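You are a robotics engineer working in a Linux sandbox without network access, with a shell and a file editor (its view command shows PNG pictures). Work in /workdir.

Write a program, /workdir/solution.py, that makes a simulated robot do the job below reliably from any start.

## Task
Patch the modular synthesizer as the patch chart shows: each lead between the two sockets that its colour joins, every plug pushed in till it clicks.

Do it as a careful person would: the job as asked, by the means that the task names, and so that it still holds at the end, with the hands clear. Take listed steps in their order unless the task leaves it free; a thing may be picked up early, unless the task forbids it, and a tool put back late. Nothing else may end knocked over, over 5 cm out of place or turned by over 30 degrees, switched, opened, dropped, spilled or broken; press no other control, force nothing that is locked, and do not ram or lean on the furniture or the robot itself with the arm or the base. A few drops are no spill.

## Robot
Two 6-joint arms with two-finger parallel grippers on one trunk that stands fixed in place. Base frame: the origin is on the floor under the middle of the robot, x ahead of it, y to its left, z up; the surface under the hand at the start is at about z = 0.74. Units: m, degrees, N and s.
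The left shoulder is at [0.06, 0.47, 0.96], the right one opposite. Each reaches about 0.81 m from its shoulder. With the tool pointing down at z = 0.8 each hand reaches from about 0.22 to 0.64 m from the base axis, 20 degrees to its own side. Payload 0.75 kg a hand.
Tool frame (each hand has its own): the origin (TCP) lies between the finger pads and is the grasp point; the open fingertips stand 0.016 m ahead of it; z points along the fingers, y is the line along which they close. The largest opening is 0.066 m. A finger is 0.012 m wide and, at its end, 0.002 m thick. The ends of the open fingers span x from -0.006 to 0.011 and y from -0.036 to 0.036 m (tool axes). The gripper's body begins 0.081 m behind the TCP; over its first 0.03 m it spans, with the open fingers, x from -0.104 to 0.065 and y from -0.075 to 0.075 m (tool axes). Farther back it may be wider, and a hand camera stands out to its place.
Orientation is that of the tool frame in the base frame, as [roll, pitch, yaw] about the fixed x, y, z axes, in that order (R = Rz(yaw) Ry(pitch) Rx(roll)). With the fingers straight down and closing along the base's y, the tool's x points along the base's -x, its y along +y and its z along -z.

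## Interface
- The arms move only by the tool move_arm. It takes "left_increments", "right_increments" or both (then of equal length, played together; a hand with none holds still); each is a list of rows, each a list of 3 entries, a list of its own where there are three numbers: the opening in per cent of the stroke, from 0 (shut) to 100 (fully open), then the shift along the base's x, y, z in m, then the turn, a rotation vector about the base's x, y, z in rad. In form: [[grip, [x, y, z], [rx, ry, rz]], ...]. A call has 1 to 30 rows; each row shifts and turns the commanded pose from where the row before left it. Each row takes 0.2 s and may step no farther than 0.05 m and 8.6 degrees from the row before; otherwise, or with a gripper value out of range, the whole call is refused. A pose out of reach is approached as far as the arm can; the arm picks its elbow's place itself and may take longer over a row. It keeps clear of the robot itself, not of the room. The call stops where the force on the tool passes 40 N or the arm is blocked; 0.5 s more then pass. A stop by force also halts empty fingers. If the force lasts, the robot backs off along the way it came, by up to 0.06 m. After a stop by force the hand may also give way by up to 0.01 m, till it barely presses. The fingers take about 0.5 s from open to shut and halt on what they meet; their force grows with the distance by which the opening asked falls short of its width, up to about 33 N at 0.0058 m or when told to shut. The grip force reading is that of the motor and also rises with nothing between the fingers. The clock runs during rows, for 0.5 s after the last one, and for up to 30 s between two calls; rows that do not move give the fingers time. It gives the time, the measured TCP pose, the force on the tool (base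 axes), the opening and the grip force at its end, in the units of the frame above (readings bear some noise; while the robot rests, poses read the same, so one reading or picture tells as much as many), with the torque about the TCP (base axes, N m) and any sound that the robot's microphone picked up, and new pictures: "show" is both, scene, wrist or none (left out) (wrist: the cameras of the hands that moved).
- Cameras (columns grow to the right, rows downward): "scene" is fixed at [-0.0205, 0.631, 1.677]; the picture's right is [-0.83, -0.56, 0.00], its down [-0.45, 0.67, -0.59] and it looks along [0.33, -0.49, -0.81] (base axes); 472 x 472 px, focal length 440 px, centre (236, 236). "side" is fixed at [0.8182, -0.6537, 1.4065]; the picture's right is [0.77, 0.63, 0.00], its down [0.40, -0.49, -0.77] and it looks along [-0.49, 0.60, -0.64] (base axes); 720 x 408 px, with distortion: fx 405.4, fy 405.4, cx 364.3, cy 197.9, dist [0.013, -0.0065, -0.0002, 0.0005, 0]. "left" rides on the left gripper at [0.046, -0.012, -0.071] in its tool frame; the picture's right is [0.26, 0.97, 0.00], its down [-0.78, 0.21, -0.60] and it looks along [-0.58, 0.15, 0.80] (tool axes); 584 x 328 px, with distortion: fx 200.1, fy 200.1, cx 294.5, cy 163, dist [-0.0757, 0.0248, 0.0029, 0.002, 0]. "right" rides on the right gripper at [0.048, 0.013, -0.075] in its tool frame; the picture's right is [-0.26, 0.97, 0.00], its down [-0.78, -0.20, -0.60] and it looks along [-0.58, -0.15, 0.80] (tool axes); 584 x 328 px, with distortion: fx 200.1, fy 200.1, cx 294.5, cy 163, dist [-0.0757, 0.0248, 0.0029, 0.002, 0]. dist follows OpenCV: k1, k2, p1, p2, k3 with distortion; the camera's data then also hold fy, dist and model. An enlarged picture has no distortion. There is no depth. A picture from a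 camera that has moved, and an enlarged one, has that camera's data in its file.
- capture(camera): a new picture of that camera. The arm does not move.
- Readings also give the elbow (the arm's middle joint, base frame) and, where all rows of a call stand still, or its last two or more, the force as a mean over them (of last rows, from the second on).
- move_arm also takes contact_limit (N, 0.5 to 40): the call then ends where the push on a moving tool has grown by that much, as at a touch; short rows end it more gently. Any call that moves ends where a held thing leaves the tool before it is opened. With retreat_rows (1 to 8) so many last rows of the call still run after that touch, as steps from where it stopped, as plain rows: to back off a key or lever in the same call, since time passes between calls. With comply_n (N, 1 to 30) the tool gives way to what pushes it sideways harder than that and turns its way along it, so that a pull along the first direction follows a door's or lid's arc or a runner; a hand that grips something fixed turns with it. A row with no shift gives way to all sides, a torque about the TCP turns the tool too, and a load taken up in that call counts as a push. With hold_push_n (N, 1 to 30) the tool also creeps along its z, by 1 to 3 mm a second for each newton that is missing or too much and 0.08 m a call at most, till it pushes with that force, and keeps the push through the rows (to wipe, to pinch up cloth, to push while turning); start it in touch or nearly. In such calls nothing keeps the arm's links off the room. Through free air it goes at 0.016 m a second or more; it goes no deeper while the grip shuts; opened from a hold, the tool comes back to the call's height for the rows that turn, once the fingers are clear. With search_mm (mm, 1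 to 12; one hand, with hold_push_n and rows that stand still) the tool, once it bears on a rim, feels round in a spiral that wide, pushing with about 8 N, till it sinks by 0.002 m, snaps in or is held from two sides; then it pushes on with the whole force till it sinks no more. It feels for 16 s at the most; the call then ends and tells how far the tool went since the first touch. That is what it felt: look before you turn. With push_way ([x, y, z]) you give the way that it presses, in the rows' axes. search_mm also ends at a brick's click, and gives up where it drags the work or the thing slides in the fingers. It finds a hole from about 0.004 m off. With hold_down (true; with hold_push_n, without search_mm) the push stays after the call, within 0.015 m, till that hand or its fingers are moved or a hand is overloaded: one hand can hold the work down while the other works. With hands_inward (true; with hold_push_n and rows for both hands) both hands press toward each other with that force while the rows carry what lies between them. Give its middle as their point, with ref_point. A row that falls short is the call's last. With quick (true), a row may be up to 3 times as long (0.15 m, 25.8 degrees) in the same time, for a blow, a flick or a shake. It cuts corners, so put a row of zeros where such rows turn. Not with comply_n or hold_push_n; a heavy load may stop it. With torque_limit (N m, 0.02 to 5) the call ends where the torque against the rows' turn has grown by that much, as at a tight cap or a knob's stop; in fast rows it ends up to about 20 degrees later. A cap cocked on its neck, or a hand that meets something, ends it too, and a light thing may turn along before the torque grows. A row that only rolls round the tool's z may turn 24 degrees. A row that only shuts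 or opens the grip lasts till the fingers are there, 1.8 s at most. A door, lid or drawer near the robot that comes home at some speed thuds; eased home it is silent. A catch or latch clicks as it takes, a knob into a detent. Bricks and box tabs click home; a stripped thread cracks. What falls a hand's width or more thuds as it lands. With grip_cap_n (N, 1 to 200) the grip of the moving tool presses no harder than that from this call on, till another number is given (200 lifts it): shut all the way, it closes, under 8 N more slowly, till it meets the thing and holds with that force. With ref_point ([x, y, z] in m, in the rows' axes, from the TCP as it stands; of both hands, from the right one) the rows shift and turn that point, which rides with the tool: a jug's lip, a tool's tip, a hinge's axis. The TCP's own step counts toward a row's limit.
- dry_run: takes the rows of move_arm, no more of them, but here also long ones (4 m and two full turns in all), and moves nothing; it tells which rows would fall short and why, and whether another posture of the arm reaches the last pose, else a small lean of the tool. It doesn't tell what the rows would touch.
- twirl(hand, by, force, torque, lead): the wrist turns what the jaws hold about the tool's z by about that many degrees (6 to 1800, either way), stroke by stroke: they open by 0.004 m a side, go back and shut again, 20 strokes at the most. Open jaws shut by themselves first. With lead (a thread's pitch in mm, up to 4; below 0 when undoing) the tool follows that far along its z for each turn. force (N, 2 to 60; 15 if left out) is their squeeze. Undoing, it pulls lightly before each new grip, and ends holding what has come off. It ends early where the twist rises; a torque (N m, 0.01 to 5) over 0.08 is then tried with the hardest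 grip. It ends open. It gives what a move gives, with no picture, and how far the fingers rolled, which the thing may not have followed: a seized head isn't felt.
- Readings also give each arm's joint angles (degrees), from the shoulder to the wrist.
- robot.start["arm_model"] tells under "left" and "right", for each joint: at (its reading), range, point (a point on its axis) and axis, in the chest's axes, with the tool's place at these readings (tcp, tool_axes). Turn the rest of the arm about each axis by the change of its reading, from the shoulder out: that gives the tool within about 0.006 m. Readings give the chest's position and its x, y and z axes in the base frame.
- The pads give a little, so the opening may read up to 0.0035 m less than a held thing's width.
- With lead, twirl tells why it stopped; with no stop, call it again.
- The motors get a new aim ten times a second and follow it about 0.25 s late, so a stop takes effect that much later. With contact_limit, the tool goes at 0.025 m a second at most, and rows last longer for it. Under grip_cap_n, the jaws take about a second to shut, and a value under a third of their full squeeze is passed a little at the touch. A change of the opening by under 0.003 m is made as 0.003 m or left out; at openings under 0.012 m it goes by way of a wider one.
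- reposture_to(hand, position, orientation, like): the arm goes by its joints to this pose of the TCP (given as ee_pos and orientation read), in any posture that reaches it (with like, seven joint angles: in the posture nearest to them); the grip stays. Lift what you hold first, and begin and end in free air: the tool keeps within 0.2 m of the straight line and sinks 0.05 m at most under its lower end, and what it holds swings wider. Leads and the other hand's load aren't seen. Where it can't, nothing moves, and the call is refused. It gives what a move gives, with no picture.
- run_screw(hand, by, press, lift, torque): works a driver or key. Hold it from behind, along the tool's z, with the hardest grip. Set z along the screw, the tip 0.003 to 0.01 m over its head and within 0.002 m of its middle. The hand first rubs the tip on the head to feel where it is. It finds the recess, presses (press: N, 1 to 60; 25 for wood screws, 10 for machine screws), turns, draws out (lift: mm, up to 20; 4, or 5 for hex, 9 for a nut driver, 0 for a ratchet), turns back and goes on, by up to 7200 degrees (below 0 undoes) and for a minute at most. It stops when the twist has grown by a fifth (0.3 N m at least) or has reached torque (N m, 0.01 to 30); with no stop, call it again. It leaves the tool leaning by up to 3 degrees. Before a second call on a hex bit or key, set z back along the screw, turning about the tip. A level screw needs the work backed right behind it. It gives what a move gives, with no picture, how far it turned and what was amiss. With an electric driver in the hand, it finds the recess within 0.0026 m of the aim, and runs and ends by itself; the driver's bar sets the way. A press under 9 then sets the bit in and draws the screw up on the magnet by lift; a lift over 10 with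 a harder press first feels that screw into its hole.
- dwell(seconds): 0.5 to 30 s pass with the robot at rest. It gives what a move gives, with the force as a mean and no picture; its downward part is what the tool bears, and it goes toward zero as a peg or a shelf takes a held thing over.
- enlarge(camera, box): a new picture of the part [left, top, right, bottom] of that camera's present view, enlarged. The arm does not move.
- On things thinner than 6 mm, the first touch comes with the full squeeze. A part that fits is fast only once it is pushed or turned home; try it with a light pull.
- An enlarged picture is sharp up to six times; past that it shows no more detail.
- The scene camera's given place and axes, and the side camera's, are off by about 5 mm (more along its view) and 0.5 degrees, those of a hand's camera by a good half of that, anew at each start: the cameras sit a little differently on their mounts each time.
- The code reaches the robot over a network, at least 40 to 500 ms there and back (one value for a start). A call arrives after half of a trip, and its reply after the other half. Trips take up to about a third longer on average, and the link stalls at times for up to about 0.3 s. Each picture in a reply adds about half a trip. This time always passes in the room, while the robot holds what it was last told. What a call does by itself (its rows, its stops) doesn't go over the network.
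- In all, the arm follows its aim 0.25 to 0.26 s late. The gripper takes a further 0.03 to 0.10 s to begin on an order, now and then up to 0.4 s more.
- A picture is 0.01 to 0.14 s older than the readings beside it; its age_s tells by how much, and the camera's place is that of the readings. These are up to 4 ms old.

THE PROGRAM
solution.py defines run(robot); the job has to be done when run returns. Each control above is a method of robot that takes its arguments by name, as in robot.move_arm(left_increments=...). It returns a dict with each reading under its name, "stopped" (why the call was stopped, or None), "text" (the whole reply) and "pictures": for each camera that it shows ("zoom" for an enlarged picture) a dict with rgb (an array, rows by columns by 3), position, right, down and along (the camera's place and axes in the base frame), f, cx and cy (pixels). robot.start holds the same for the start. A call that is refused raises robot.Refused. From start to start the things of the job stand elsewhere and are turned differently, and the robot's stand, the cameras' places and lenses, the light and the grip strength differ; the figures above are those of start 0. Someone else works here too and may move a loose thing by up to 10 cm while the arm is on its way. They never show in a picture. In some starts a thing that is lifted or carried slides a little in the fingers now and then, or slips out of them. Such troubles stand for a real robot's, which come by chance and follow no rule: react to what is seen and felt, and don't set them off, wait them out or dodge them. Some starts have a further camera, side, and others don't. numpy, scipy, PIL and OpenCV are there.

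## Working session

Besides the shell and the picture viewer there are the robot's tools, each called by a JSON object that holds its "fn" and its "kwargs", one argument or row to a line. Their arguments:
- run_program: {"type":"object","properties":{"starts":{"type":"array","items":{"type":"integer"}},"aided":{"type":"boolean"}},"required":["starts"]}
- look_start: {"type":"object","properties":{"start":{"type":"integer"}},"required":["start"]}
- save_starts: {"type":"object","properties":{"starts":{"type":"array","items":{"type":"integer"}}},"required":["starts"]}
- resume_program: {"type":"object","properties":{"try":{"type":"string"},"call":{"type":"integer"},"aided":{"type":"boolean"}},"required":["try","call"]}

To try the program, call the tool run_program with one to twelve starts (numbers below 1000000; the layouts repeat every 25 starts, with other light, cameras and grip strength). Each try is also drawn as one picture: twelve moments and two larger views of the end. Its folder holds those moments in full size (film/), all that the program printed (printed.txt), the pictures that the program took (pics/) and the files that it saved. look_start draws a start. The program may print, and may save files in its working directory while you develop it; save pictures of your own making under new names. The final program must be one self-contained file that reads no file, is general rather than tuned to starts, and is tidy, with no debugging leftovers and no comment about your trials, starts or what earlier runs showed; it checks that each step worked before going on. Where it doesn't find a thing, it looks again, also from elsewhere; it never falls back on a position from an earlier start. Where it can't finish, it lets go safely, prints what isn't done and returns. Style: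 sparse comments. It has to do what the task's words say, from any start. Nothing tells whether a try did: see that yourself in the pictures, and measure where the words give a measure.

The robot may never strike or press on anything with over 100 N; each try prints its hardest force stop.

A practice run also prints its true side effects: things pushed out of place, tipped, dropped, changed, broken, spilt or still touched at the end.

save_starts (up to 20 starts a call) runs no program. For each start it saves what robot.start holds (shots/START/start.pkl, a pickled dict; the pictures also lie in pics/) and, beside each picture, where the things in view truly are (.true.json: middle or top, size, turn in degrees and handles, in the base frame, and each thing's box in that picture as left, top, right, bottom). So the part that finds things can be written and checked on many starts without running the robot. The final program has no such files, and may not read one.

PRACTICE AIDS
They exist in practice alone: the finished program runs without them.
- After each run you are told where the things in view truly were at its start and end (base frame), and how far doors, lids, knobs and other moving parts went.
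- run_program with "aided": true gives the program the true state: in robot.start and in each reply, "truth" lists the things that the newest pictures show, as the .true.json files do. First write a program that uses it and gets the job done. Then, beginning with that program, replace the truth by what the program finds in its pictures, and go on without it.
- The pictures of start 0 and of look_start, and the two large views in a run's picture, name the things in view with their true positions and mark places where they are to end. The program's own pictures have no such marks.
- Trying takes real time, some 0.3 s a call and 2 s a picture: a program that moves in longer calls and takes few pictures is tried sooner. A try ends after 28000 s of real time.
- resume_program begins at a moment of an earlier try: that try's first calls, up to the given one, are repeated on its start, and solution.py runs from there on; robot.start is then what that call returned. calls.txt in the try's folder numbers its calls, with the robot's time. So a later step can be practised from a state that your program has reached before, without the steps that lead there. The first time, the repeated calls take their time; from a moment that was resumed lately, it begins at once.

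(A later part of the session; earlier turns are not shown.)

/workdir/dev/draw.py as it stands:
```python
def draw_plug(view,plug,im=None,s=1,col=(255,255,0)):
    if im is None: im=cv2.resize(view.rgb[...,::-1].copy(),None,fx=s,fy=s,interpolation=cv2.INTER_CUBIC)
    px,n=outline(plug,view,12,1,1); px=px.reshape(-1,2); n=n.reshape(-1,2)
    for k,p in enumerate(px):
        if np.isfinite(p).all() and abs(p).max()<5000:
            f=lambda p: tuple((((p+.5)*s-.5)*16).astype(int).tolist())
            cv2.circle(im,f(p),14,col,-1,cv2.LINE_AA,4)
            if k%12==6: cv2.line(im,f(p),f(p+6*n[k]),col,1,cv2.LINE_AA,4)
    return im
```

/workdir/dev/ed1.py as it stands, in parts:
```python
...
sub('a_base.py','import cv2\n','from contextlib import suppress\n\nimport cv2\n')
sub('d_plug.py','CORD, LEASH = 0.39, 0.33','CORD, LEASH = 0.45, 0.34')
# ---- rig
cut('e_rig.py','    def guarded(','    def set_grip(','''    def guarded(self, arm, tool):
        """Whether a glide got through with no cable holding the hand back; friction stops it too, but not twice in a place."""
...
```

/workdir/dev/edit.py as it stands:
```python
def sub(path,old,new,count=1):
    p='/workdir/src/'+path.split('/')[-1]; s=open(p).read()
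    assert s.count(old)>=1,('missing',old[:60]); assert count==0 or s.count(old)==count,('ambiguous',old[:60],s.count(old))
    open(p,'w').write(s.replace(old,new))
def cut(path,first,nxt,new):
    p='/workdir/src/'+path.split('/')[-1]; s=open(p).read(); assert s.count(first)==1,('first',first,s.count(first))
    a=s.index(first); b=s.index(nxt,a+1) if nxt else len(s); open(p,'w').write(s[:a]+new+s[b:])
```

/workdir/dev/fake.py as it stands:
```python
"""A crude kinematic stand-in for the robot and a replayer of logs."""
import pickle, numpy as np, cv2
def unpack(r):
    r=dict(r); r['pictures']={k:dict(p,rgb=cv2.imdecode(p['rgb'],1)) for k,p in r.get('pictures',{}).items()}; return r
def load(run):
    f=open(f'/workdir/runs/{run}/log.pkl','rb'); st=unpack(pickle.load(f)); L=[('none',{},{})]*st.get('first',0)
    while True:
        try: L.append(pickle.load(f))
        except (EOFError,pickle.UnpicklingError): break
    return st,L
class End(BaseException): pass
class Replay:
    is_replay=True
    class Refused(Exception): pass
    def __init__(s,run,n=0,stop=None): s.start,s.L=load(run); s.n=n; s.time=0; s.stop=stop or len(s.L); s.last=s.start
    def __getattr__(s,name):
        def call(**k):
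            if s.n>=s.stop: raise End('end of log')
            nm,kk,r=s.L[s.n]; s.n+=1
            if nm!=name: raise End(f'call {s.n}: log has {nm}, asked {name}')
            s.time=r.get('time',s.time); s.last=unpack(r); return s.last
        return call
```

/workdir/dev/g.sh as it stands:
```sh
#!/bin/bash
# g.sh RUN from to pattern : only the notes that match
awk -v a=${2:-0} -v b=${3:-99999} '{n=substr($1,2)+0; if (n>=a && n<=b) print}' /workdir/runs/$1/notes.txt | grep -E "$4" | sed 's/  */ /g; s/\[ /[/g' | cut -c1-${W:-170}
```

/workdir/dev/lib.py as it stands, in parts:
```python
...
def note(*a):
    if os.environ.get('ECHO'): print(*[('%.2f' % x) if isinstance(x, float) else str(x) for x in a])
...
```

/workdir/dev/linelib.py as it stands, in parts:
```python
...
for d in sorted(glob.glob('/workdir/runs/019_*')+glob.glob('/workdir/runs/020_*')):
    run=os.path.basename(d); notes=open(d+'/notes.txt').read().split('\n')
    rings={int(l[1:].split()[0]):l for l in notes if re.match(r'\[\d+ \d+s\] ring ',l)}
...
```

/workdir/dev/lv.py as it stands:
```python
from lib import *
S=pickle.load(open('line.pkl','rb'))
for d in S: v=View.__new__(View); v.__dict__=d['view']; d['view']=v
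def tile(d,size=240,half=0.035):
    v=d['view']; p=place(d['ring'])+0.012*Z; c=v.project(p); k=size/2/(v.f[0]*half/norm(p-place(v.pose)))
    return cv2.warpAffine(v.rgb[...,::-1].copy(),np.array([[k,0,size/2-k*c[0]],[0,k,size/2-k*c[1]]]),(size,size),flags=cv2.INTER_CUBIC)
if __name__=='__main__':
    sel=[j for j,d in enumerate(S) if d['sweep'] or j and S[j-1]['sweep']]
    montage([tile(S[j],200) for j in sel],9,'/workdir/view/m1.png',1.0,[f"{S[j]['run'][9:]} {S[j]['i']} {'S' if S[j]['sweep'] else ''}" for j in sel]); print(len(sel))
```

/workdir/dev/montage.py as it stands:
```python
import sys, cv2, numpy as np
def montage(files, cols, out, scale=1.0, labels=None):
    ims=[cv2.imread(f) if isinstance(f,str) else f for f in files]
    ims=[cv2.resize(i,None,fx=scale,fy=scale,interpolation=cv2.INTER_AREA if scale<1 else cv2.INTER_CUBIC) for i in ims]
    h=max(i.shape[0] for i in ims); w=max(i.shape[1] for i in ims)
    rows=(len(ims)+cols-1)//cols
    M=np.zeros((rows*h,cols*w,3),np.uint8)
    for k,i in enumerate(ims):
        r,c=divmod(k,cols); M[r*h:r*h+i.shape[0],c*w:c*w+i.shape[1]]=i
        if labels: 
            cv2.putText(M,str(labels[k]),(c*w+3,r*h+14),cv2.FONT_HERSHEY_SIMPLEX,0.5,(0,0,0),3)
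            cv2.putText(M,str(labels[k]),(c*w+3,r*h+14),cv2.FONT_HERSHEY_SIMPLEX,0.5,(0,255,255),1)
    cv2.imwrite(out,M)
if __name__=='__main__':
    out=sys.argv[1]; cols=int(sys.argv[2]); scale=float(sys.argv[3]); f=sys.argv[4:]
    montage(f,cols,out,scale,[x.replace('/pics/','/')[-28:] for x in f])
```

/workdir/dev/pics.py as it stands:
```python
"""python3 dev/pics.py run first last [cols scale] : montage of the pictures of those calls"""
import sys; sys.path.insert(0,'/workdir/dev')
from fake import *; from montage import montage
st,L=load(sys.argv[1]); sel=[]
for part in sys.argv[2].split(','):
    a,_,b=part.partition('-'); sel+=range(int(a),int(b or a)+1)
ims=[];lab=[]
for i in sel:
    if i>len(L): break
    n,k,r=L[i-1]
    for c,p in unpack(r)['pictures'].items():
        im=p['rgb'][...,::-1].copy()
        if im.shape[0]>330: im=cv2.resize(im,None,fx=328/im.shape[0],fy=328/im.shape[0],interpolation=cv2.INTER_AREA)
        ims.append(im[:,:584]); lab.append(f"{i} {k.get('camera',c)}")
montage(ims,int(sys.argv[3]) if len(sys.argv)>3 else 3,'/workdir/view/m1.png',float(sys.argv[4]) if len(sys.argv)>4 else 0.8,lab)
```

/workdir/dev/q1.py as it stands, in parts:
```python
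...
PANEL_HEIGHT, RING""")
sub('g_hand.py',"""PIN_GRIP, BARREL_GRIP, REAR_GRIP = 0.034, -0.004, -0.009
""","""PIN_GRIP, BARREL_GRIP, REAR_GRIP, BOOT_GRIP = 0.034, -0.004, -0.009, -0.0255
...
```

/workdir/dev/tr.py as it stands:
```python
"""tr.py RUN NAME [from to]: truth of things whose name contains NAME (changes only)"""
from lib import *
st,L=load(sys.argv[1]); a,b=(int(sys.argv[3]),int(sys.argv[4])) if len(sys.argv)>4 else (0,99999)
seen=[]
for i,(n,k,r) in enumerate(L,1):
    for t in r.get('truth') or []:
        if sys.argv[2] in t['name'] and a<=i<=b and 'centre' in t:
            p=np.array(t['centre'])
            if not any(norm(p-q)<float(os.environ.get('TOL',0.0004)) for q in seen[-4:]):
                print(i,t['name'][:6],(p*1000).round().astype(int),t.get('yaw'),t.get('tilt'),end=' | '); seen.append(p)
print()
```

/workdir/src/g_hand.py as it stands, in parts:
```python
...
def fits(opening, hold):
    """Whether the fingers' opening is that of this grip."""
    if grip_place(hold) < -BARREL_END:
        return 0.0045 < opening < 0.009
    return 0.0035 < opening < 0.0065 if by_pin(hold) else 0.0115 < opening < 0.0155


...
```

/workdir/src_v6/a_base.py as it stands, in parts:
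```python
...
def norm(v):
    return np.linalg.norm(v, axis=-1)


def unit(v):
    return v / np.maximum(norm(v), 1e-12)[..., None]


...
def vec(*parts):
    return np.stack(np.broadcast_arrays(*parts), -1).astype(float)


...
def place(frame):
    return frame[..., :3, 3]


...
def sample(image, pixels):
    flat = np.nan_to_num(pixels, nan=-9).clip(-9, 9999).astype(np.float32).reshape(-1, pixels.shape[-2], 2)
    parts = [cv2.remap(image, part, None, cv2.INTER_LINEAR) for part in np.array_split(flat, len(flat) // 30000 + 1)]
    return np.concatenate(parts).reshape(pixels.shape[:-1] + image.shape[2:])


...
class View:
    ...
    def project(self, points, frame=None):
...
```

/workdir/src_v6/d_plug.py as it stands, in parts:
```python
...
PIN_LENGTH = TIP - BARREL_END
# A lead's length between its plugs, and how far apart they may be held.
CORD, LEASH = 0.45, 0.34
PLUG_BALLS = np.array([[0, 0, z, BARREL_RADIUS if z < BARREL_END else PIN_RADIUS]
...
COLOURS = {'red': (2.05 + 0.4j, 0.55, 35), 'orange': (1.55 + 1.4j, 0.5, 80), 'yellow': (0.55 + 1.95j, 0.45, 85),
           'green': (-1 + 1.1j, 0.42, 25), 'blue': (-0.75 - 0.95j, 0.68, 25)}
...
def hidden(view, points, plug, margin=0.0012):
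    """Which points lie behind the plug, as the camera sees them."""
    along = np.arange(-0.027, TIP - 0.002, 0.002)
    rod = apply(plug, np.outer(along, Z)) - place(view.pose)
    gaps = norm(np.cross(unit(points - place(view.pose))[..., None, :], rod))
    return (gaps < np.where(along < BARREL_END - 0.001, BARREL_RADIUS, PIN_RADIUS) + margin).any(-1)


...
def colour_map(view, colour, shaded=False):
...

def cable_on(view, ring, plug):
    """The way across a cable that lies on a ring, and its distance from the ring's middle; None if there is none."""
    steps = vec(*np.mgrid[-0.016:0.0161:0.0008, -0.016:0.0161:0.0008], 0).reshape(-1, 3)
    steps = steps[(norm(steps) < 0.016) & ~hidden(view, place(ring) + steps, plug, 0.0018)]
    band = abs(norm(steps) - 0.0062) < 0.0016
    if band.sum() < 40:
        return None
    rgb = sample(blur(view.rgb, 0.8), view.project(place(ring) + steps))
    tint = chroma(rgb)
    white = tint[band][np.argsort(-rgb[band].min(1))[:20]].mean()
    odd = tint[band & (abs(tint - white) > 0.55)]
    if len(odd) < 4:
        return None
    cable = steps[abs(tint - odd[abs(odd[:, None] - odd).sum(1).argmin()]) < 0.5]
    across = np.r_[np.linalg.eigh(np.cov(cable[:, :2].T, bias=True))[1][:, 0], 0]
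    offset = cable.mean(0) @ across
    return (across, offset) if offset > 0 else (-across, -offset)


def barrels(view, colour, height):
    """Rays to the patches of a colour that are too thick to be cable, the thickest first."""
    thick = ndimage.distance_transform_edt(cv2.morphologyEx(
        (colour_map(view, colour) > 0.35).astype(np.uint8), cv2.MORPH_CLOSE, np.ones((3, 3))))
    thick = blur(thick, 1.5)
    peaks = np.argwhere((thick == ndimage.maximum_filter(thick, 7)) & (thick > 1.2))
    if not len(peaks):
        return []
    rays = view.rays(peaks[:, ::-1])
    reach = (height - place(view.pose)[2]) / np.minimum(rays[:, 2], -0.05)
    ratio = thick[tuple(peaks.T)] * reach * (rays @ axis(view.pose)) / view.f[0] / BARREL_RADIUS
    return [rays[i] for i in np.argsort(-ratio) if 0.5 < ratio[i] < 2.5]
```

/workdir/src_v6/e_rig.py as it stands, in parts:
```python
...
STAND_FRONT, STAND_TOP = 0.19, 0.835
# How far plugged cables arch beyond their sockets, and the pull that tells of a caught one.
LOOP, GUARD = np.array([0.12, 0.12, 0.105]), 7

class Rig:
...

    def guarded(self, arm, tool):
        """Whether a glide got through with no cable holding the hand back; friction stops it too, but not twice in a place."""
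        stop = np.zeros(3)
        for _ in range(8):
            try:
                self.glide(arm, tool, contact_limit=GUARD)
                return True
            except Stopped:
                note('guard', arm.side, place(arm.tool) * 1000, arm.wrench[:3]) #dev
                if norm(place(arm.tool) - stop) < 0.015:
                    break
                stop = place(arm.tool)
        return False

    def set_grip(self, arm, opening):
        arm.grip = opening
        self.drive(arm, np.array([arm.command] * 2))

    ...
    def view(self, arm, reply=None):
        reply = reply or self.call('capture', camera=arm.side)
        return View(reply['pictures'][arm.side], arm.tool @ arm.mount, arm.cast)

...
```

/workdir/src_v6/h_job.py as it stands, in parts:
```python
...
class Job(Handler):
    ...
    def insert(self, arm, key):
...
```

```bash
cd /workdir/dev; for r in 106 107 116 121 112; do echo == $r; W=125 ./g.sh 020_start$r 0 2000 'TROUBLE' | cut -d' ' -f1,4- | head -22 | tr '\n' ';'; echo; done
```

```text
== 106
[37 the right arm fell short: stopped in row 16 (right hand): the force on the tool passed its limit at 40 N (t;[39 the plug cannot be passed on as the right hand holds it;[56 the right arm fell short: stopped in row 30 (right hand): the arm was blocked; the commanded pose is now th;[72 the right arm fell short: stopped in row 30 (right hand): the arm was blocked; the commanded pose is now th;[102 the right arm fell short: stopped in row 7 (right hand): the held thing left the tool; the commanded pose ;[134 the right hand missed the plug;[444 the left hand missed the plug;[579 the right arm fell short: stopped in row 9 (right hand): the held thing left the tool; the commanded pose;[592 the right arm fell short: stopped in row 9 (right hand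): the held thing left the tool; the commanded pose;[606 the right arm fell short: stopped in row 7 (right hand): the held thing left the tool; the commanded pose;[619 the right arm fell short: stopped in row 8 (right hand): the held thing left the tool; the commanded pose;[633 the right arm fell short: stopped in row 8 (right hand): the held thing left the tool; the commanded pose;[646 the right arm fell short: stopped in row 9 (right hand): the held thing left the tool; the commanded pose;[705 the left arm fell short: stopped in row 12 (left hand): the held thing left the tool; the commanded pose ;[724 the right arm fell short: stopped in row 9 (right hand): the force on the tool passed its limit at 40 N (;[727 the right arm fell short: stopped in row 11 (right hand): the held thing left the tool; the commanded pos;[738 the blue plug is not where it was;[752 the right arm fell short: stopped in row 10 (right hand): the arm was blocked; the commanded pose is now ;[755 the right arm fell short: stopped in row 13 (right hand): the held thing left the tool; the commanded pos;[783 the plug does not stand in its socket;[793 the green plug is not where it was;[801 the green plug is not where it was;
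== 107
[124 the right arm fell short: stopped in row 17 (right hand): the force on the tool passed its limit at 40 N (;[126 the plug cannot be passed on as the right hand holds it;[143 the right arm fell short: stopped in row 27 (right hand): the force on the tool passed its limit at 40 N (;[159 the right arm fell short: stopped in row 30 (right hand): the held thing left the tool; the commanded pose;[172 the right arm fell short: stopped in row 15 (right hand): the force on the tool passed its limit at 40 N (;[184 the right hand missed the plug;[201 the plug cannot be passed on as the left hand holds it;[328 the left hand missed the plug;[380 the left hand missed the plug;[392 the left hand missed the plug;[403 the left hand missed the plug;[414 the left hand missed the plug;[425 the left hand missed the plug;[530 the right hand has lost its grip on the plug;[533 the right arm fell short: stopped in row 5 (right hand): the held thing left the tool; the commanded pose;[547 the right arm fell short: stopped in row 30 (right hand): the held thing left the tool; the commanded pos;[559 no free way for the right arm;[562 the right arm fell short: stopped in row 5 (right hand): the held thing left the tool; the commanded pose;[576 no free way for the right arm;[579 the right arm fell short: stopped in row 5 (right hand): the held thing left the tool; the commanded pose;[649 no free way for the right arm;[652 the right arm fell short: stopped in row 5 (right hand): the held thing left the tool; the commanded pose;
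== 116
[333 the left hand missed the plug;[372 the plug has slipped in the fingers;
== 121
[364 the plug has slipped in the fingers;
== 112
```

```bash
cd /workdir/dev; export OMP_NUM_THREADS=1; W=150 ./g.sh 020_start107 315 430 'raised|close|gripped|TROUBLE' | head -32; python3 tr.py 020_start107 "green synthesizer plug" 365 430 | head; for r in 106:436:445 116:325:334; do IFS=: read a b c <<< $r; W=150 ./g.sh 020_start$a $b $c 'raised|close|gripped|TROUBLE'; done; python3 pics.py 020_start107 374-378,386-390 3 0.9
```

```text
[317 694s] gripped right 13.30 [6.4 -0.04 7.95]
[323 706s] raised [3.49 5.75]
[323 706s] close [418.88 263.85 747.97] 739.99 [0.39 0.92 0.06] 1.05 plan 0.17 22.00
[326 711s] gripped left 2.80 [38.72 -1.67 7.36]
[328 714s] TROUBLE the left hand missed the plug
[374 806s] raised [3.2 3.79]
[374 806s] close [418.69 265.05 748.03] 739.99 [0.39 0.92 0.07] 1.06 plan 0.15 22.00
[378 812s] gripped left 3.10 [38.41 0.42 8.73]
[380 815s] TROUBLE the left hand missed the plug
[386 829s] raised [1.83 5.64]
[386 829s] close [414.59 265. 747.89] 739.99 [0.26 0.97 0.03] 1.04 plan 0.20 22.00
[390 835s] gripped left 2.80 [37.81 -1.53 7.95]
[392 838s] TROUBLE the left hand missed the plug
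[398 852s] raised [2.01 4.52]
[398 852s] close [414.43 264.9 748.01] 739.99 [0.27 0.96 0.04] 1.05 plan 0.19 22.00
[401 856s] gripped left 3.10 [36.66 -1.59 9.08]
[403 860s] TROUBLE the left hand missed the plug
[409 874s] raised [1.42 5.73]
[409 874s] close [413.54 265.56 747.98] 739.99 [0.27 0.96 -0.01] 1.02 plan 0.22 22.00
[412 878s] gripped left 2.80 [37.91 -0.61 8.55]
[414 882s] TROUBLE the left hand missed the plug
[420 896s] raised [1.18 5.54]
[420 896s] close [413.5 265.56 747.89] 739.99 [0.29 0.96 -0.01] 1.04 plan 0.23 22.00
[423 900s] gripped left 2.80 [39.66 -1.49 9.68]
[425 904s] TROUBLE the left hand missed the plug
365 green  [412 -30 808] -10.0 0 | 365 green  [419 276 752] -24.0 94 | 379 green  [414 277 751] -39.0 95 | 391 green  [413 277 751] -43.0 95 | 412 green  [412 277 751] -41.0 95 | 413 green  [412 -30 808] -10.0 0 | 
[439 976s] raised [0.68 0.37]
[439 976s] close [437.18 322.69 748.36] 740.75 [0.99 -0.12 0.01] 1.03 plan 0.25 22.00
[442 986s] gripped left 13.50 [38.8 -0.59 6.41]
[444 989s] TROUBLE the left hand missed the plug
[327 691s] raised [5.66 0.54]
[327 691s] close [408.48 384.78 748.85] 740.88 [0.24 0.97 -0.09] 1.10 plan 0.27 22.00
[331 696s] gripped left 0.00 [37.99 -0.33 11.88]
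[333 699s] TROUBLE the left hand missed the plug
```

View /workdir/view/m1.png

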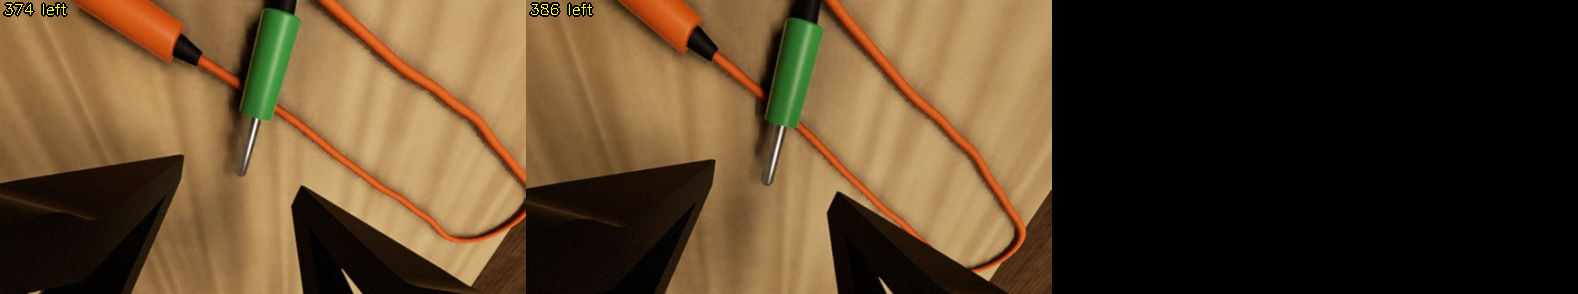

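```bash
cd /workdir/runs; grep -h "gripped" 01[6-9]_*/notes.txt 02*_*/notes.txt | awk '{printf "%.1f\n",$5}' | sort -n | uniq -c | awk '{printf "%s:%s ",$2,$1}'; echo; grep "gripped" 01[6-9]_*/notes.txt 02*_*/notes.txt | awk '$5<4.4' | sed 's/\/notes.txt//; s/  */ /g' | cut -c1-80; grep -h gripped 020_start107/notes.txt | awk '{printf "%s %s; ",$4,$5}'; cd ../dev; python3 - <<'EOF'
from lib import *
st,L=load('020_start107')
for i in (376,377,378,379,380):
    n,k,r=L[i-1]; print(i,n,r.get('left_ee_pos'),r.get('left_opening'),r.get('left_grip_force'),r.get('left_force'))
EOF
```

```text
0.0:58 1.8:1 1.9:2 2.2:1 2.5:2 2.8:4 3.1:3 4.4:1 4.6:1 4.7:33 4.8:184 4.9:110 5.0:52 5.1:9 6.2:1 6.4:2 6.7:2 6.9:1 7.0:3 7.6:1 11.8:1 12.0:1 12.1:1 12.2:1 12.8:3 13.0:2 13.1:1 13.2:11 13.3:21 13.4:44 13.5:56 13.6:110 13.7:71 13.8:4 13.9:2 14.3:1 
016_start29:[39 123s] gripped left 0.00 [-5.07 1.06 26.43]
018_start50:[161 394s] gripped left 0.00 [36.31 7.76 19.58]
018_start50:[585 1216s] gripped left 0.00 [39.43 10.55 6.13]
018_start50:[598 1232s] gripped left 0.00 [38.43 11.39 6.45]
018_start50:[611 1250s] gripped left 0.00 [40.61 10.72 6.77]
018_start50:[711 1453s] gripped left 0.00 [-6.97 0.29 16.61]
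018_start50:[726 1485s] gripped left 0.00 [-6.68 0.12 14.58]
018_start50:[755 1544s] gripped left 0.00 [-7. 0.13 16.34]
018_start50:[768 1574s] gripped left 0.00 [-6.23 0.23 15.06]
018_start53:[438 1039s] gripped right 0.00 [42.36 -5.06 16.47]
018_start53:[448 1059s] gripped right 0.00 [41.1 -2.64 15.97]
018_start53:[458 1080s] gripped right 0.00 [39.91 -2.25 14.8 ]
018_start53:[468 1100s] gripped right 0.00 [39.71 -4.21 16.65]
018_start53:[478 1119s] gripped right 0.00 [40.54 -2.11 15.14]
018_start53:[488 1140s] gripped right 0.00 [40.21 -5.22 14.88]
018_start54:[69 165s] gripped right 3.10 [37.26 0.8 1.16]
018_start54:[466 871s] gripped right 0.00 [42.72 -0.78 21.22]
018_start54:[476 888s] gripped right 0.00 [42.91 -3.17 21.4 ]
018_start54:[486 904s] gripped right 0.00 [41.02 -2.18 20.97]
018_start54:[496 920s] gripped right 0.00 [43.85 0.12 18.06]
018_start54:[506 936s] gripped right 0.00 [41.55 0.47 21.88]
018_start54:[516 953s] gripped right 0.00 [41.63 1.39 19.47]
018_start58:[242 590s] gripped right 0.00 [ 37.17 -14.69 12.49]
018_start58:[263 633s] gripped right 0.00 [55.67 -1.29 25.38]
018_start59:[592 1143s] gripped right 0.00 [39.6 4.6 25.11]
018_start59:[615 1183s] gripped right 0.00 [36.75 -8.44 23.15]
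018_start71:[106 224s] gripped left 0.00 [34.47 2.92 24.52]
018_start71:[116 245s] gripped left 0.00 [37.27 3.15 23.15]
018_start71:[126 266s] gripped left 0.00 [35.88 2.61 25.74]
018_start71:[136 286s] gripped left 0.00 [36.7 2.22 23.92]
018_start71:[146 307s] gripped left 0.00 [37.93 1.74 23.53]
018_start71:[156 325s] gripped left 0.00 [43.91 1.33 20.52]
018_start71:[166 340s] gripped left 0.00 [41.41 1.3 22.62]
018_start71:[176 356s] gripped left 0.00 [43.3 2.85 21.36]
018_start71:[186 372s] gripped left 0.00 [43.19 1.73 20.69]
018_start71:[196 388s] gripped left 0.00 [43.51 2.37 20.86]
018_start71:[206 403s] gripped left 0.00 [43.5 1.69 21.95]
018_start71:[228 441s] gripped left 0.00 [-4.56 -3.27 17.67]
018_start71:[243 470s] gripped left 0.00 [-9.33 -3.61 20.74]
018_start71:[282 537s] gripped right 0.00 [38.82 -3.26 7.54]
018_start71:[344 650s] gripped right 0.00 [39.06 -3.35 14.81]
018_start71:[555 992s] gripped left 0.00 [39.82 1.98 17.37]
018_start71:[565 1009s] gripped left 0.00 [39.82 3.99 18.42]
019_start4:[499 1124s] gripped left 0.00 [-5.61 -0.8 34.98]
019_start4:[512 1144s] gripped left 0.00 [-4.26 -0.22 36.72]
019_start4:[526 1166s] gripped left 0.00 [-4.54 -0.12 32.31]
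019_start4:[540 1188s] gripped left 0.00 [-5.63 -0.6 33.9 ]
019_start4:[553 1208s] gripped left 0.00 [-3.93 -0.04 35.28]
019_start4:[594 1258s] gripped left 0.00 [-5.49 -0.95 35.08]
019_start4:[608 1279s] gripped left 0.00 [-3.74 0.23 35.82]
019_start4:[622 1301s] gripped left 0.00 [-4.22 0.23 36.36]
019_start4:[636 1322s] gripped left 0.00 [-3.35 -0.02 34.94]
019_start4:[650 1344s] gripped left 0.00 [-5.04 -0.56 34.69]
019_start4:[664 1366s] gripped left 0.00 [-6.24 -0.82 34.03]
019_start7:[434 934s] gripped left 1.90 [ 36.58 -0.55 -11.83]
019_start7:[449 964s] gripped left 1.90 [37.12 -1.59 -9.84]
019_start7:[461 990s] gripped left 1.80 [ 35.71 1.51 -11.08]
019_start7:[472 1014s] gripped left 2.50 [45.32 0.13 -0.28]
019_start7:[482 1036s] gripped left 2.20 [44.18 0.74 -1.34]
019_start7:[522 1128s] gripped left 0.00 [30.6 14.06 26.29]
019_start7:[586 1266s] gripped left 0.00 [32.31 2.5 28.19]
020_start105:[348 908s] gripped left 0.00 [32.79 0.68 24.71]
020_start106:[132 309s] gripped right 0.00 [35.62 -1.1 2.03]
020_start107:[182 416s] gripped right 2.50 [39.5 -1.23 7.8 ]
020_start107:[326 711s] gripped left 2.80 [38.72 -1.67 7.36]
020_start107:[378 812s] gripped left 3.10 [38.41 0.42 8.73]
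020_start107:[390 835s] gripped left 2.80 [37.81 -1.53 7.95]
020_start107:[401 856s] gripped left 3.10 [36.66 -1.59 9.08]
020_start107:[412 878s] gripped left 2.80 [37.91 -0.61 8.55]
020_start107:[423 900s] gripped left 2.80 [39.66 -1.49 9.68]
020_start116:[331 696s] gripped left 0.00 [37.99 -0.33 11.88]
right 4.70; left 13.60; right 4.70; left 13.60; right 4.70; right 13.60; right 4.70; right 5.00; right 2.50; left 4.70; left 4.70; right 13.60; left 4.70; right 13.60; left 4.70; right 13.30; left 2.80; left 3.10; left 2.80; left 3.10; left 2.80; left 2.80; left 4.70; right 13.60; left 4.70; right 13.60; right 4.70; right 4.70; right 4.70; right 5.00; left 5.00; right 13.60; right 4.70; right 5.00; right 4.70; 376 move_arm [0.4299, 0.3052, 0.7716] 0.0217 0.0 [1.8, -0.9, 2.0]
377 move_arm [0.4309, 0.3049, 0.7574] 0.0217 0.1 [-4.2, 2.6, 1.5]
378 move_arm [0.4313, 0.305, 0.757] 0.0031 33.0 [-4.5, 2.7, 2.3]
379 move_arm [0.4313, 0.3053, 0.757] 0.026 0.0 [-2.8, 2.4, 0.9]
380 move_arm [0.4308, 0.3047, 0.8072] 0.026 0.0 [0.0, 0.7, -3.5]
```

```bash
cd /workdir; cp -r src src_v7; cd dev; cat edit.py; cat > /tmp/e1.py <<'EOF'
import sys; sys.path.insert(0,'/workdir/dev')
from edit import *
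# rig
cut('e_rig.py','    def guarded(self','    def set_grip(self','')
sub('e_rig.py','''# How far plugged cables arch beyond their sockets, and the pull that tells of a caught one.
LOOP, GUARD = np.array([0.12, 0.12, 0.105]), 7''','''# How far plugged cables arch beyond their sockets.
LOOP = np.array([0.12, 0.12, 0.105])''')
sub('g_hand.py','return 0.0035 < opening < 0.0065 if','return 0.0024 < opening < 0.0065 if')
cut('d_plug.py','def cable_on(','def barrels(','''def cable_on(view, ring, plug):
    """The way across a cable that lies on a ring, and its distance from the ring's middle; None if there is none."""
    step = 0.0005
    steps = vec(*np.mgrid[-0.016:0.016:step, -0.016:0.016:step], 0).reshape(-1, 3)
    steps = steps[(norm(steps) < 0.016) & ~hidden(view, place(ring) + steps, plug, 0.0018)]
    pixels, band = view.project(place(ring) + steps), abs(norm(steps) - 0.0062) < 0.0016
    for colour in COLOURS:
        cable = sample(colour_map(view, colour), pixels) > 0.5
        if (cable & band).sum() > 15:
            across, along = np.c_[np.linalg.eigh(np.cov(steps[cable, :2].T))[1].T, np.zeros(2)]
            counts = np.bincount((steps[cable] @ along / 0.002 + 8).astype(int))
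            slant = abs(unit(np.cross(along, place(ring) - place(view.pose))) @ across)
            width, offset = np.median(counts[counts > 2]) * step ** 2 / 0.002 * slant, steps[cable].mean(0) @ across
            note('cable', colour, width * 1000, offset * 1000) #dev
            # One that arches high over the ring is nearer to the camera and looks thicker.
            if width < 1.25 * CABLE_WIDTH and abs(offset) < 0.008:
                return (across, offset) if offset > 0 else (-across, -offset)
    return None


''')
sub('d_plug.py','CORD, LEASH = 0.45, 0.34','CORD, LEASH, CABLE_WIDTH = 0.45, 0.34, 0.0035')
sub('d_plug.py',"# A lead's length between its plugs, and how far apart they may be held.","# A lead's length between its plugs, how far apart they may be held, and its thickness.")
EOF
python3 /tmp/e1.py; export OMP_NUM_THREADS=1; cat > lw2.py <<'EOF'
from lv import *
import lib
N=[]
lib.note=lambda *a: N.append(a)
for d in S:
    N.clear(); r=cable_on(d['view'],d['ring'],d['plug'])
    if N: print(d['run'][9:],d['i'],*[f'{a[1]} {a[2]:.1f} {a[3]:.1f}' for a in N],'S' if d['sweep'] else '','YES' if r else '',end=' | ')
EOF
python3 lw2.py
```

```text
def sub(path,old,new,count=1):
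    p='/workdir/src/'+path.split('/')[-1]; s=open(p).read()
    assert s.count(old)>=1,('missing',old[:60]); assert count==0 or s.count(old)==count,('ambiguous',old[:60],s.count(old))
    open(p,'w').write(s.replace(old,new))
def cut(path,first,nxt,new):
    p='/workdir/src/'+path.split('/')[-1]; s=open(p).read(); assert s.count(first)==1,('first',first,s.count(first))
    a=s.index(first); b=s.index(nxt,a+1) if nxt else len(s); open(p,'w').write(s[:a]+new+s[b:])
4 311 red 5.6 4.9 S  | 4 318 red 5.9 -3.3 S  | 4 325 red 5.7 -1.7 S  | 4 331 red 5.7 -1.1   | 4 390 blue 4.7 2.3 S  | 103 269 yellow 3.6 8.7 S  | 103 336 red 4.2 6.5 S YES | 103 342 red 4.1 7.0 S YES | 103 349 red 4.1 7.0 S YES | 103 356 red 4.1 7.0  YES | 103 410 blue 4.4 9.1 S  | 104 263 red 5.6 -8.5 S  | 104 328 blue 4.4 -4.9 S YES | 104 335 blue 4.0 -3.3 S YES | 104 342 blue 4.0 -0.5 S YES | 104 349 blue 4.4 -3.8   | 104 355 blue 4.3 -3.5  YES | 104 357 blue 4.3 -3.8  YES | 104 363 blue 4.3 -4.3  YES | 104 365 blue 4.4 -4.4   | 105 385 red 3.9 0.4 S YES | 105 392 red 3.8 -4.0 S YES | 105 399 red 4.1 -5.8 S YES | 105 406 red 3.7 -2.6  YES | 105 412 yellow 6.2 -1.9   | 105 414 red 2.9 -1.2  YES | 105 416 red 3.6 -0.8  YES | 105 702 red 4.0 3.5 S YES | 105 709 red 4.0 3.9 S YES | 105 716 red 4.0 4.8 S YES | 105 723 red 4.0 4.9  YES | 105 725 red 3.9 3.9  YES | 105 731 red 4.2 4.0  YES | 105 733 red 4.1 4.5  YES | 105 735 red 4.1 4.1  YES | 105 743 red 3.6 3.3  YES | 105 745 red 4.0 3.7  YES | 105 753 red 3.8 2.9  YES | 105 755 red 3.8 3.4  YES | 106 259 blue 5.0 5.5 S  | 106 266 blue 5.0 7.4   | 106 268 blue 5.0 7.7 S  | 106 522 blue 4.2 6.0 S YES | 106 529 blue 4.0 6.0 S YES | 106 535 blue 4.4 8.5 S  | 106 542 blue 4.4 8.5   | 107 336 yellow 4.5 -1.3 S  | 107 343 yellow 4.4 -1.5 S YES | 107 350 yellow 4.4 -1.0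 S  | 107 357 yellow 4.4 -2.1   | 109 111 blue 5.2 -9.9 S  | 109 349 blue 5.1 -5.6 S  | 109 356 blue 4.6 0.2 S  | 109 457 blue 4.1 -1.5 S YES | 112 321 blue 4.1 1.0 S YES | 112 328 blue 4.9 -2.2 S  | 112 335 blue 4.6 -7.5 S  | 116 340 blue 4.7 -1.7 S  | 116 347 blue 4.6 -5.5 S  | 116 359 blue 4.2 -4.5  YES | 116 361 blue 4.2 -4.1  YES | 116 363 blue 4.5 -8.3 S  | 116 370 blue 4.7 3.7   | 121 331 blue 5.0 -4.7   | 121 333 blue 4.7 -2.8   | 121 341 blue 4.7 1.3   | 121 343 blue 4.6 -0.6   | 121 345 blue 4.8 -1.7 S  | 121 351 blue 5.0 -3.2 S  | 121 357 blue 5.0 -5.5 S  | 121 389 blue 4.2 -8.1 S  | 121 396 blue 4.0 0.0 S YES | 121 403 blue 3.6 -7.0 S YES | 121 409 blue 4.9 -7.4   | 121 534 green 8.7 1.5 S  | 121 541 green 8.1 2.1 S  | 124 266 yellow 3.6 3.1 S YES | 124 273 yellow 3.6 6.9 S YES | 
```

```bash
cd /workdir/dev; W=115 ./g.sh 020_start104 349 372 'ring |stalled|down|press|in hand' | cut -d' ' -f1,3- | head -24; echo; W=115 ./g.sh 020_start116 340 372 'ring |stalled|down|press|in hand|TROUB' | cut -d' ' -f1,3-; echo;  W=115 ./g.sh 020_start121 329 364 'ring |stalled|down|press|in hand|TROUB' | cut -d' ' -f1,3-; grep -c stalled ../runs/020_*/notes.txt | sed 's/..\/runs\/020_//; s/\/notes.txt//' | tr '\n' ' '
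```

```text
[349 in hand right [6.74 0.05 8.61] 27.54 along -1.95 score 1.27 13.70
[349 ring [0.13 0.09 0. ] 0.68836033 tip [0.2 -3.28 12.68]
[352 down [-0.9 -0.84 28.71] [-5.6 -5.4 5.9]
[353 press 2.50 [0.93 1. 28.29] [2. 2.3 8.7] 6
[355 in hand right [6.47 0.01 8.3 ] 30.34 along -1.66 score 1.32 13.70
[355 ring [0.34 0.05 0. ] 0.6540537 tip [1.21 -0.52 -1.3 ]
[355 stalled [-0.35 -0.93 1.3 ]
[357 in hand right [6.26 0.07 8.36] 31.94 along -1.66 score 1.31 13.70
[357 ring [0.07 0.06 0. ] 0.69021595 tip [-1.1 -5.05 9.41]
[360 down [0.23 0.83 30.25] [-4.7 -5.1 6.8]
[361 press 2.50 [0.95 2.1 29.94] [2.5 2.4 8.3] 6
[363 in hand right [5.96 -0. 7.92] 36.29 along -1.28 score 1.21 13.70
[363 ring [0.36 0.23 0. ] 0.68191487 tip [1.23 -0.12 -0.76]
[363 stalled [-0.23 -0.6 0.76]
[365 in hand right [6.9 0.01 8.71] 42.84 along -2.70 score 1.17 13.70
[365 ring [0.12 0.26 0. ] 0.63471246 tip [-2.7 -8.38 8.96]
[367 in hand right [5.28 -0.04 8.78] 43.14 along -1.65 score 1.14 13.70
[367 ring [0.36 0.66 0. ] 0.7911329 tip [-1.2 1. 13.81]
[370 down [-0.3 -0.79 26.51] [-3.1 -2.8 3.3]
[371 press 2.50 [-0.82 -1.98 21.22] [1.5 1.7 3.5] 6
[372 press 7 [-0.59 -2.07 15.81] [0.6 0.9 5.9] 6

[340 in hand right [5.24 0.07 7.15] 27.32 along 0.05 score 1.35 13.60
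[340 ring [0.81 0.37 0. ] 0.7205512 tip [-2.83 -0.67 12.47]
[347 in hand right [5.22 0.04 7.45] 27.06 along -0.20 score 1.41 13.60
[347 ring [0.82 0.59 0. ] 0.67170846 tip [-1.29 0.81 9.99]
[353 in hand right [5.2 0.07 7.71] 26.42 along -0.40 score 1.40 13.60
[353 ring [0.81 0.37 0. ] 0.8333333 tip [-1.48 1.58 10.88]
[356 down [2.42 1.17 30.85] [1.2 1.6 2.2]
[357 press 2.50 [1.92 0.67 30.77] [6.3 7.8 8.6] 6
[359 in hand right [5.26 0.04 7.89] 28.93 along -0.65 score 1.42 13.60
[359 ring [0.69 0.35 0. ] 0.71371627 tip [-0.07 -1.47 -0.78]
[359 stalled [-0.4 -0.44 0.78]
[361 in hand right [5.07 0.05 8.04] 28.05 along -0.68 score 1.33 13.60
[361 ring [0.83 0.4 0. ] 0.70452905 tip [-1.33 -3.66 3.98]
[363 in hand right [5.02 0.03 8.19] 27.61 along -0.78 score 1.12 13.60
[363 ring [0.81 0.46 0. ] 0.5862335 tip [0.92 -0.69 9.65]
[370 in hand right [5.82 -0.02 8.88] 31.19 along -1.85 score 1.31 13.30
[370 ring [0.88 0.6 0. ] 0.58827466 tip [-4.18 -2.3 8.22]
[372 in hand right [5.01 -0.02 7.71] 53.42 along -0.88 score 1.34 13.30
[372 TROUBLE the plug has slipped in the fingers

[329 press 2.50 [-0.75 2.78 29.77] [-0.7 -1.2 13. ] 6
[331 in hand right [7.54 0.06 9.46] 28.62 along -3.12 score 1.49 13.50
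[331 ring [-0.28 -0.09 0. ] 0.44877923 tip [-6.97 2.98 -0.04]
[331 stalled [-0.02 -0.01 0.04]
[333 in hand right [7.08 0.02 9.11] 27.14 along -2.53 score 1.58 13.50
[333 ring [-0.56 0.06 0. ] 0.5829777 tip [-7.18 1.93 10.24]
[335 in hand right [7.1 -0.03 9.11] 19.31 along -2.17 score 1.48 13.50
[335 ring [-0.51 -0.23 0. ] 1.0 tip [7.14 0.58 15.98]
[338 down [-2.27 2.75 29.74] [-1.1 -0.3 7.6]
[339 press 2.50 [-1. 3.13 29.52] [-1.7 -1.6 8. ] 6
[341 in hand right [8.43 -0.01 12.02] 13.57 along -5.01 score 1.55 13.50
[341 ring [-0.62 -0.08 0. ] 0.49543583 tip [5.24 2.25 -3.31]
[341 stalled [-2.15 -0.55 3.31]
[343 in hand right [8.17 -0.11 10.8 ] 16.48 along -3.96 score 1.58 13.50
[343 ring [-0.47 0.06 0. ] 0.5896145 tip [-0.1 1.72 8.16]
[345 in hand right [7.22 0.03 8.95] 27.17 along -2.45 score 1.52 13.50
[345 ring [-0.45 0.04 0. ] 0.5998929 tip [-8.8 4.06 14.46]
[351 in hand right [8.48 -0.06 10.15] 29.67 along -4.23 score 1.65 13.50
[351 ring [-0.48 -0.07 0. ] 0.5794218 tip [-0.46 -2.64 9.37]
[357 in hand right [8.36 -0.15 9.2 ] 35.07 along -3.66 score 1.69 13.50
[357 ring [-0.14 0.17 0. ] 0.60469794 tip [-0.81 -0.15 13.81]
[364 in hand right [9.26 0.1 8.7 ] 55.82 along -5.00 score 1.44 13.50
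[364 TROUBLE the plug has slipped in the fingers
start103:0 start104:2 start105:4 start106:2 start107:0 start109:1 start112:0 start116:3 start118:3 start121:3 start122:1 start124:0 
```

```bash
cd /workdir/dev; export OMP_NUM_THREADS=1; python3 pics.py 020_start121 331,333,335,341,343,345,357,364 4 0.75; cp ../view/m1.png ../view/m3.png; python3 pics.py 020_start116 353,359,361,363,370,372 4 0.75; python3 - <<'EOF'
import cv2,numpy as np
a=cv2.imread('/workdir/view/m3.png');b=cv2.imread('/workdir/view/m1.png'); w=max(a.shape[1],b.shape[1])
cv2.imwrite('/workdir/view/m1.png',np.vstack([np.pad(x,((0,0),(0,w-x.shape[1]),(0,0))) for x in (a,b)]))
EOF
W=140 ./g.sh 020_start121 324 346 'miss'; W=140 ./g.sh 020_start116 354 372 'miss'
```

```text
[324 768s] miss right [1.08 3.58 -1.22] [-0.62 0.06 0. 0.57 -0.12 -0.72] [-2.1 -2.4 1.5]
[326 771s] miss right [1.63 2.96 0.84] [-0.42 -0.2 0.07 0.11 -0.05 -0.66] [-4.8 -4.4 0.6]
[327 772s] miss right [0.87 3.13 -0.17] [-0.4 -0.08 0.12 0.01 -0.07 -0.53] [2.4 4.1 -1. ]
[328 774s] miss right [-0.71 2.96 -2.81] [-0.35 0.28 0.15 0.02 -0.19 -0.02] [-0.3 0.8 7.5]
[332 781s] miss right [2.97 -0.81 3.28] [-0.04 -0.36 -0.23 0.15 0.03 -0.6 ] [0.1 0.1 -4.6]
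[334 784s] miss right [-0.99 1.13 -1.21] [-0.2 0.12 0.06 0.48 -0.02 -0.73] [4.8 4.1 -2.5]
[336 786s] miss right [2.43 3.24 0.04] [-0.6 -0.03 -0.1 0.44 -0.1 -0.76] [-5.2 -5.4 0.4]
[337 787s] miss right [1.53 3.26 0.35] [-0.5 -0.11 0. 0.3 0.04 -0.46] [-3.8 -3.8 1.5]
[338 789s] miss right [-0.08 3.55 -2.77] [-0.41 0.26 0.17 -0.12 -0.28 0.05] [-1.1 -0.3 7.6]
[342 796s] miss right [3.01 -0.68 2.67] [-0.06 -0.34 -0.08 -0.01 -0.31 -0.59] [-0.8 -0.1 -4. ]
[344 799s] miss right [1.92 2.99 -1.31] [-0.44 0.24 -0.22 0. 0.02 -0.3 ] [-5.9 -4.9 -0.4]
[346 802s] miss right [-0.06 1.26 1.36] [-0.19 -0.45 0.55 0.01 -0.55 0.03] [4.4 5.9 -2.2]
[354 735s] miss right [-0.01 0.61 -1.28] [0.07 0.5 -0.84 -0.49 0.59 0.48] [0.9 1.8 3.1]
[355 736s] miss right [2.51 -1.59 1.45] [0.04 0.17 -0.72 0.39 0.31 -0.23] [-7.8 -12.5 0.3]
[356 738s] miss right [-3.84 -1.25 -2.39] [0.01 0.33 -0.18 0.37 0.82 -0.22] [1.2 1.6 2.2]
[360 744s] miss right [6.43 -0.28 7.05] [-0.01 -0.38 -0.8 0.18 0.39 0.03] [-0.1 -0.1 -4.4]
[362 747s] miss right [2.16 -0.67 2.77] [-0.06 -0.31 0.05 0.51 -0.09 -0.35] [9.7 13.3 -1.5]
[364 749s] miss right [-1.38 -0.23 -3.31] [0.05 0.61 -0.61 -0.15 0.36 0.1 ] [-8.6 -11.9 -0.5]
[365 750s] miss right [1.14 -1.77 0.93] [0.04 -0.01 -0.19 0.46 0.08 -0.01] [-8. -11.3 0.1]
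[366 751s] miss right [2.7 -0.24 2.33] [-0.02 -0.16 -0.19 0.2 -0.08 -0.01] [-7.2 -10.4 1.1]
[367 754s] miss right [0.03 1.49 -0.67] [-0.18 -0.18 0.53 0.2 -0.6 0.14] [-4. -7. 0.7]
[368 756s] miss right [2.05 -0.47 1.52] [0.02 -0.26 0.23 0.07 -0.48 -0.2 ] [-2.5 -5.1 -2.9]
[369 758s] miss right [2.85 2.19 3.18] [-0.26 -0.26 -0.17 0.28 -0.01 -0.21] [7.4 11. -1.5]
[371 760s] miss right [2.1 1.31 2.53] [-0.06 -0.35 0.17 -0.24 -0.23 0.35] [7.8 11.6 -1.5]
```

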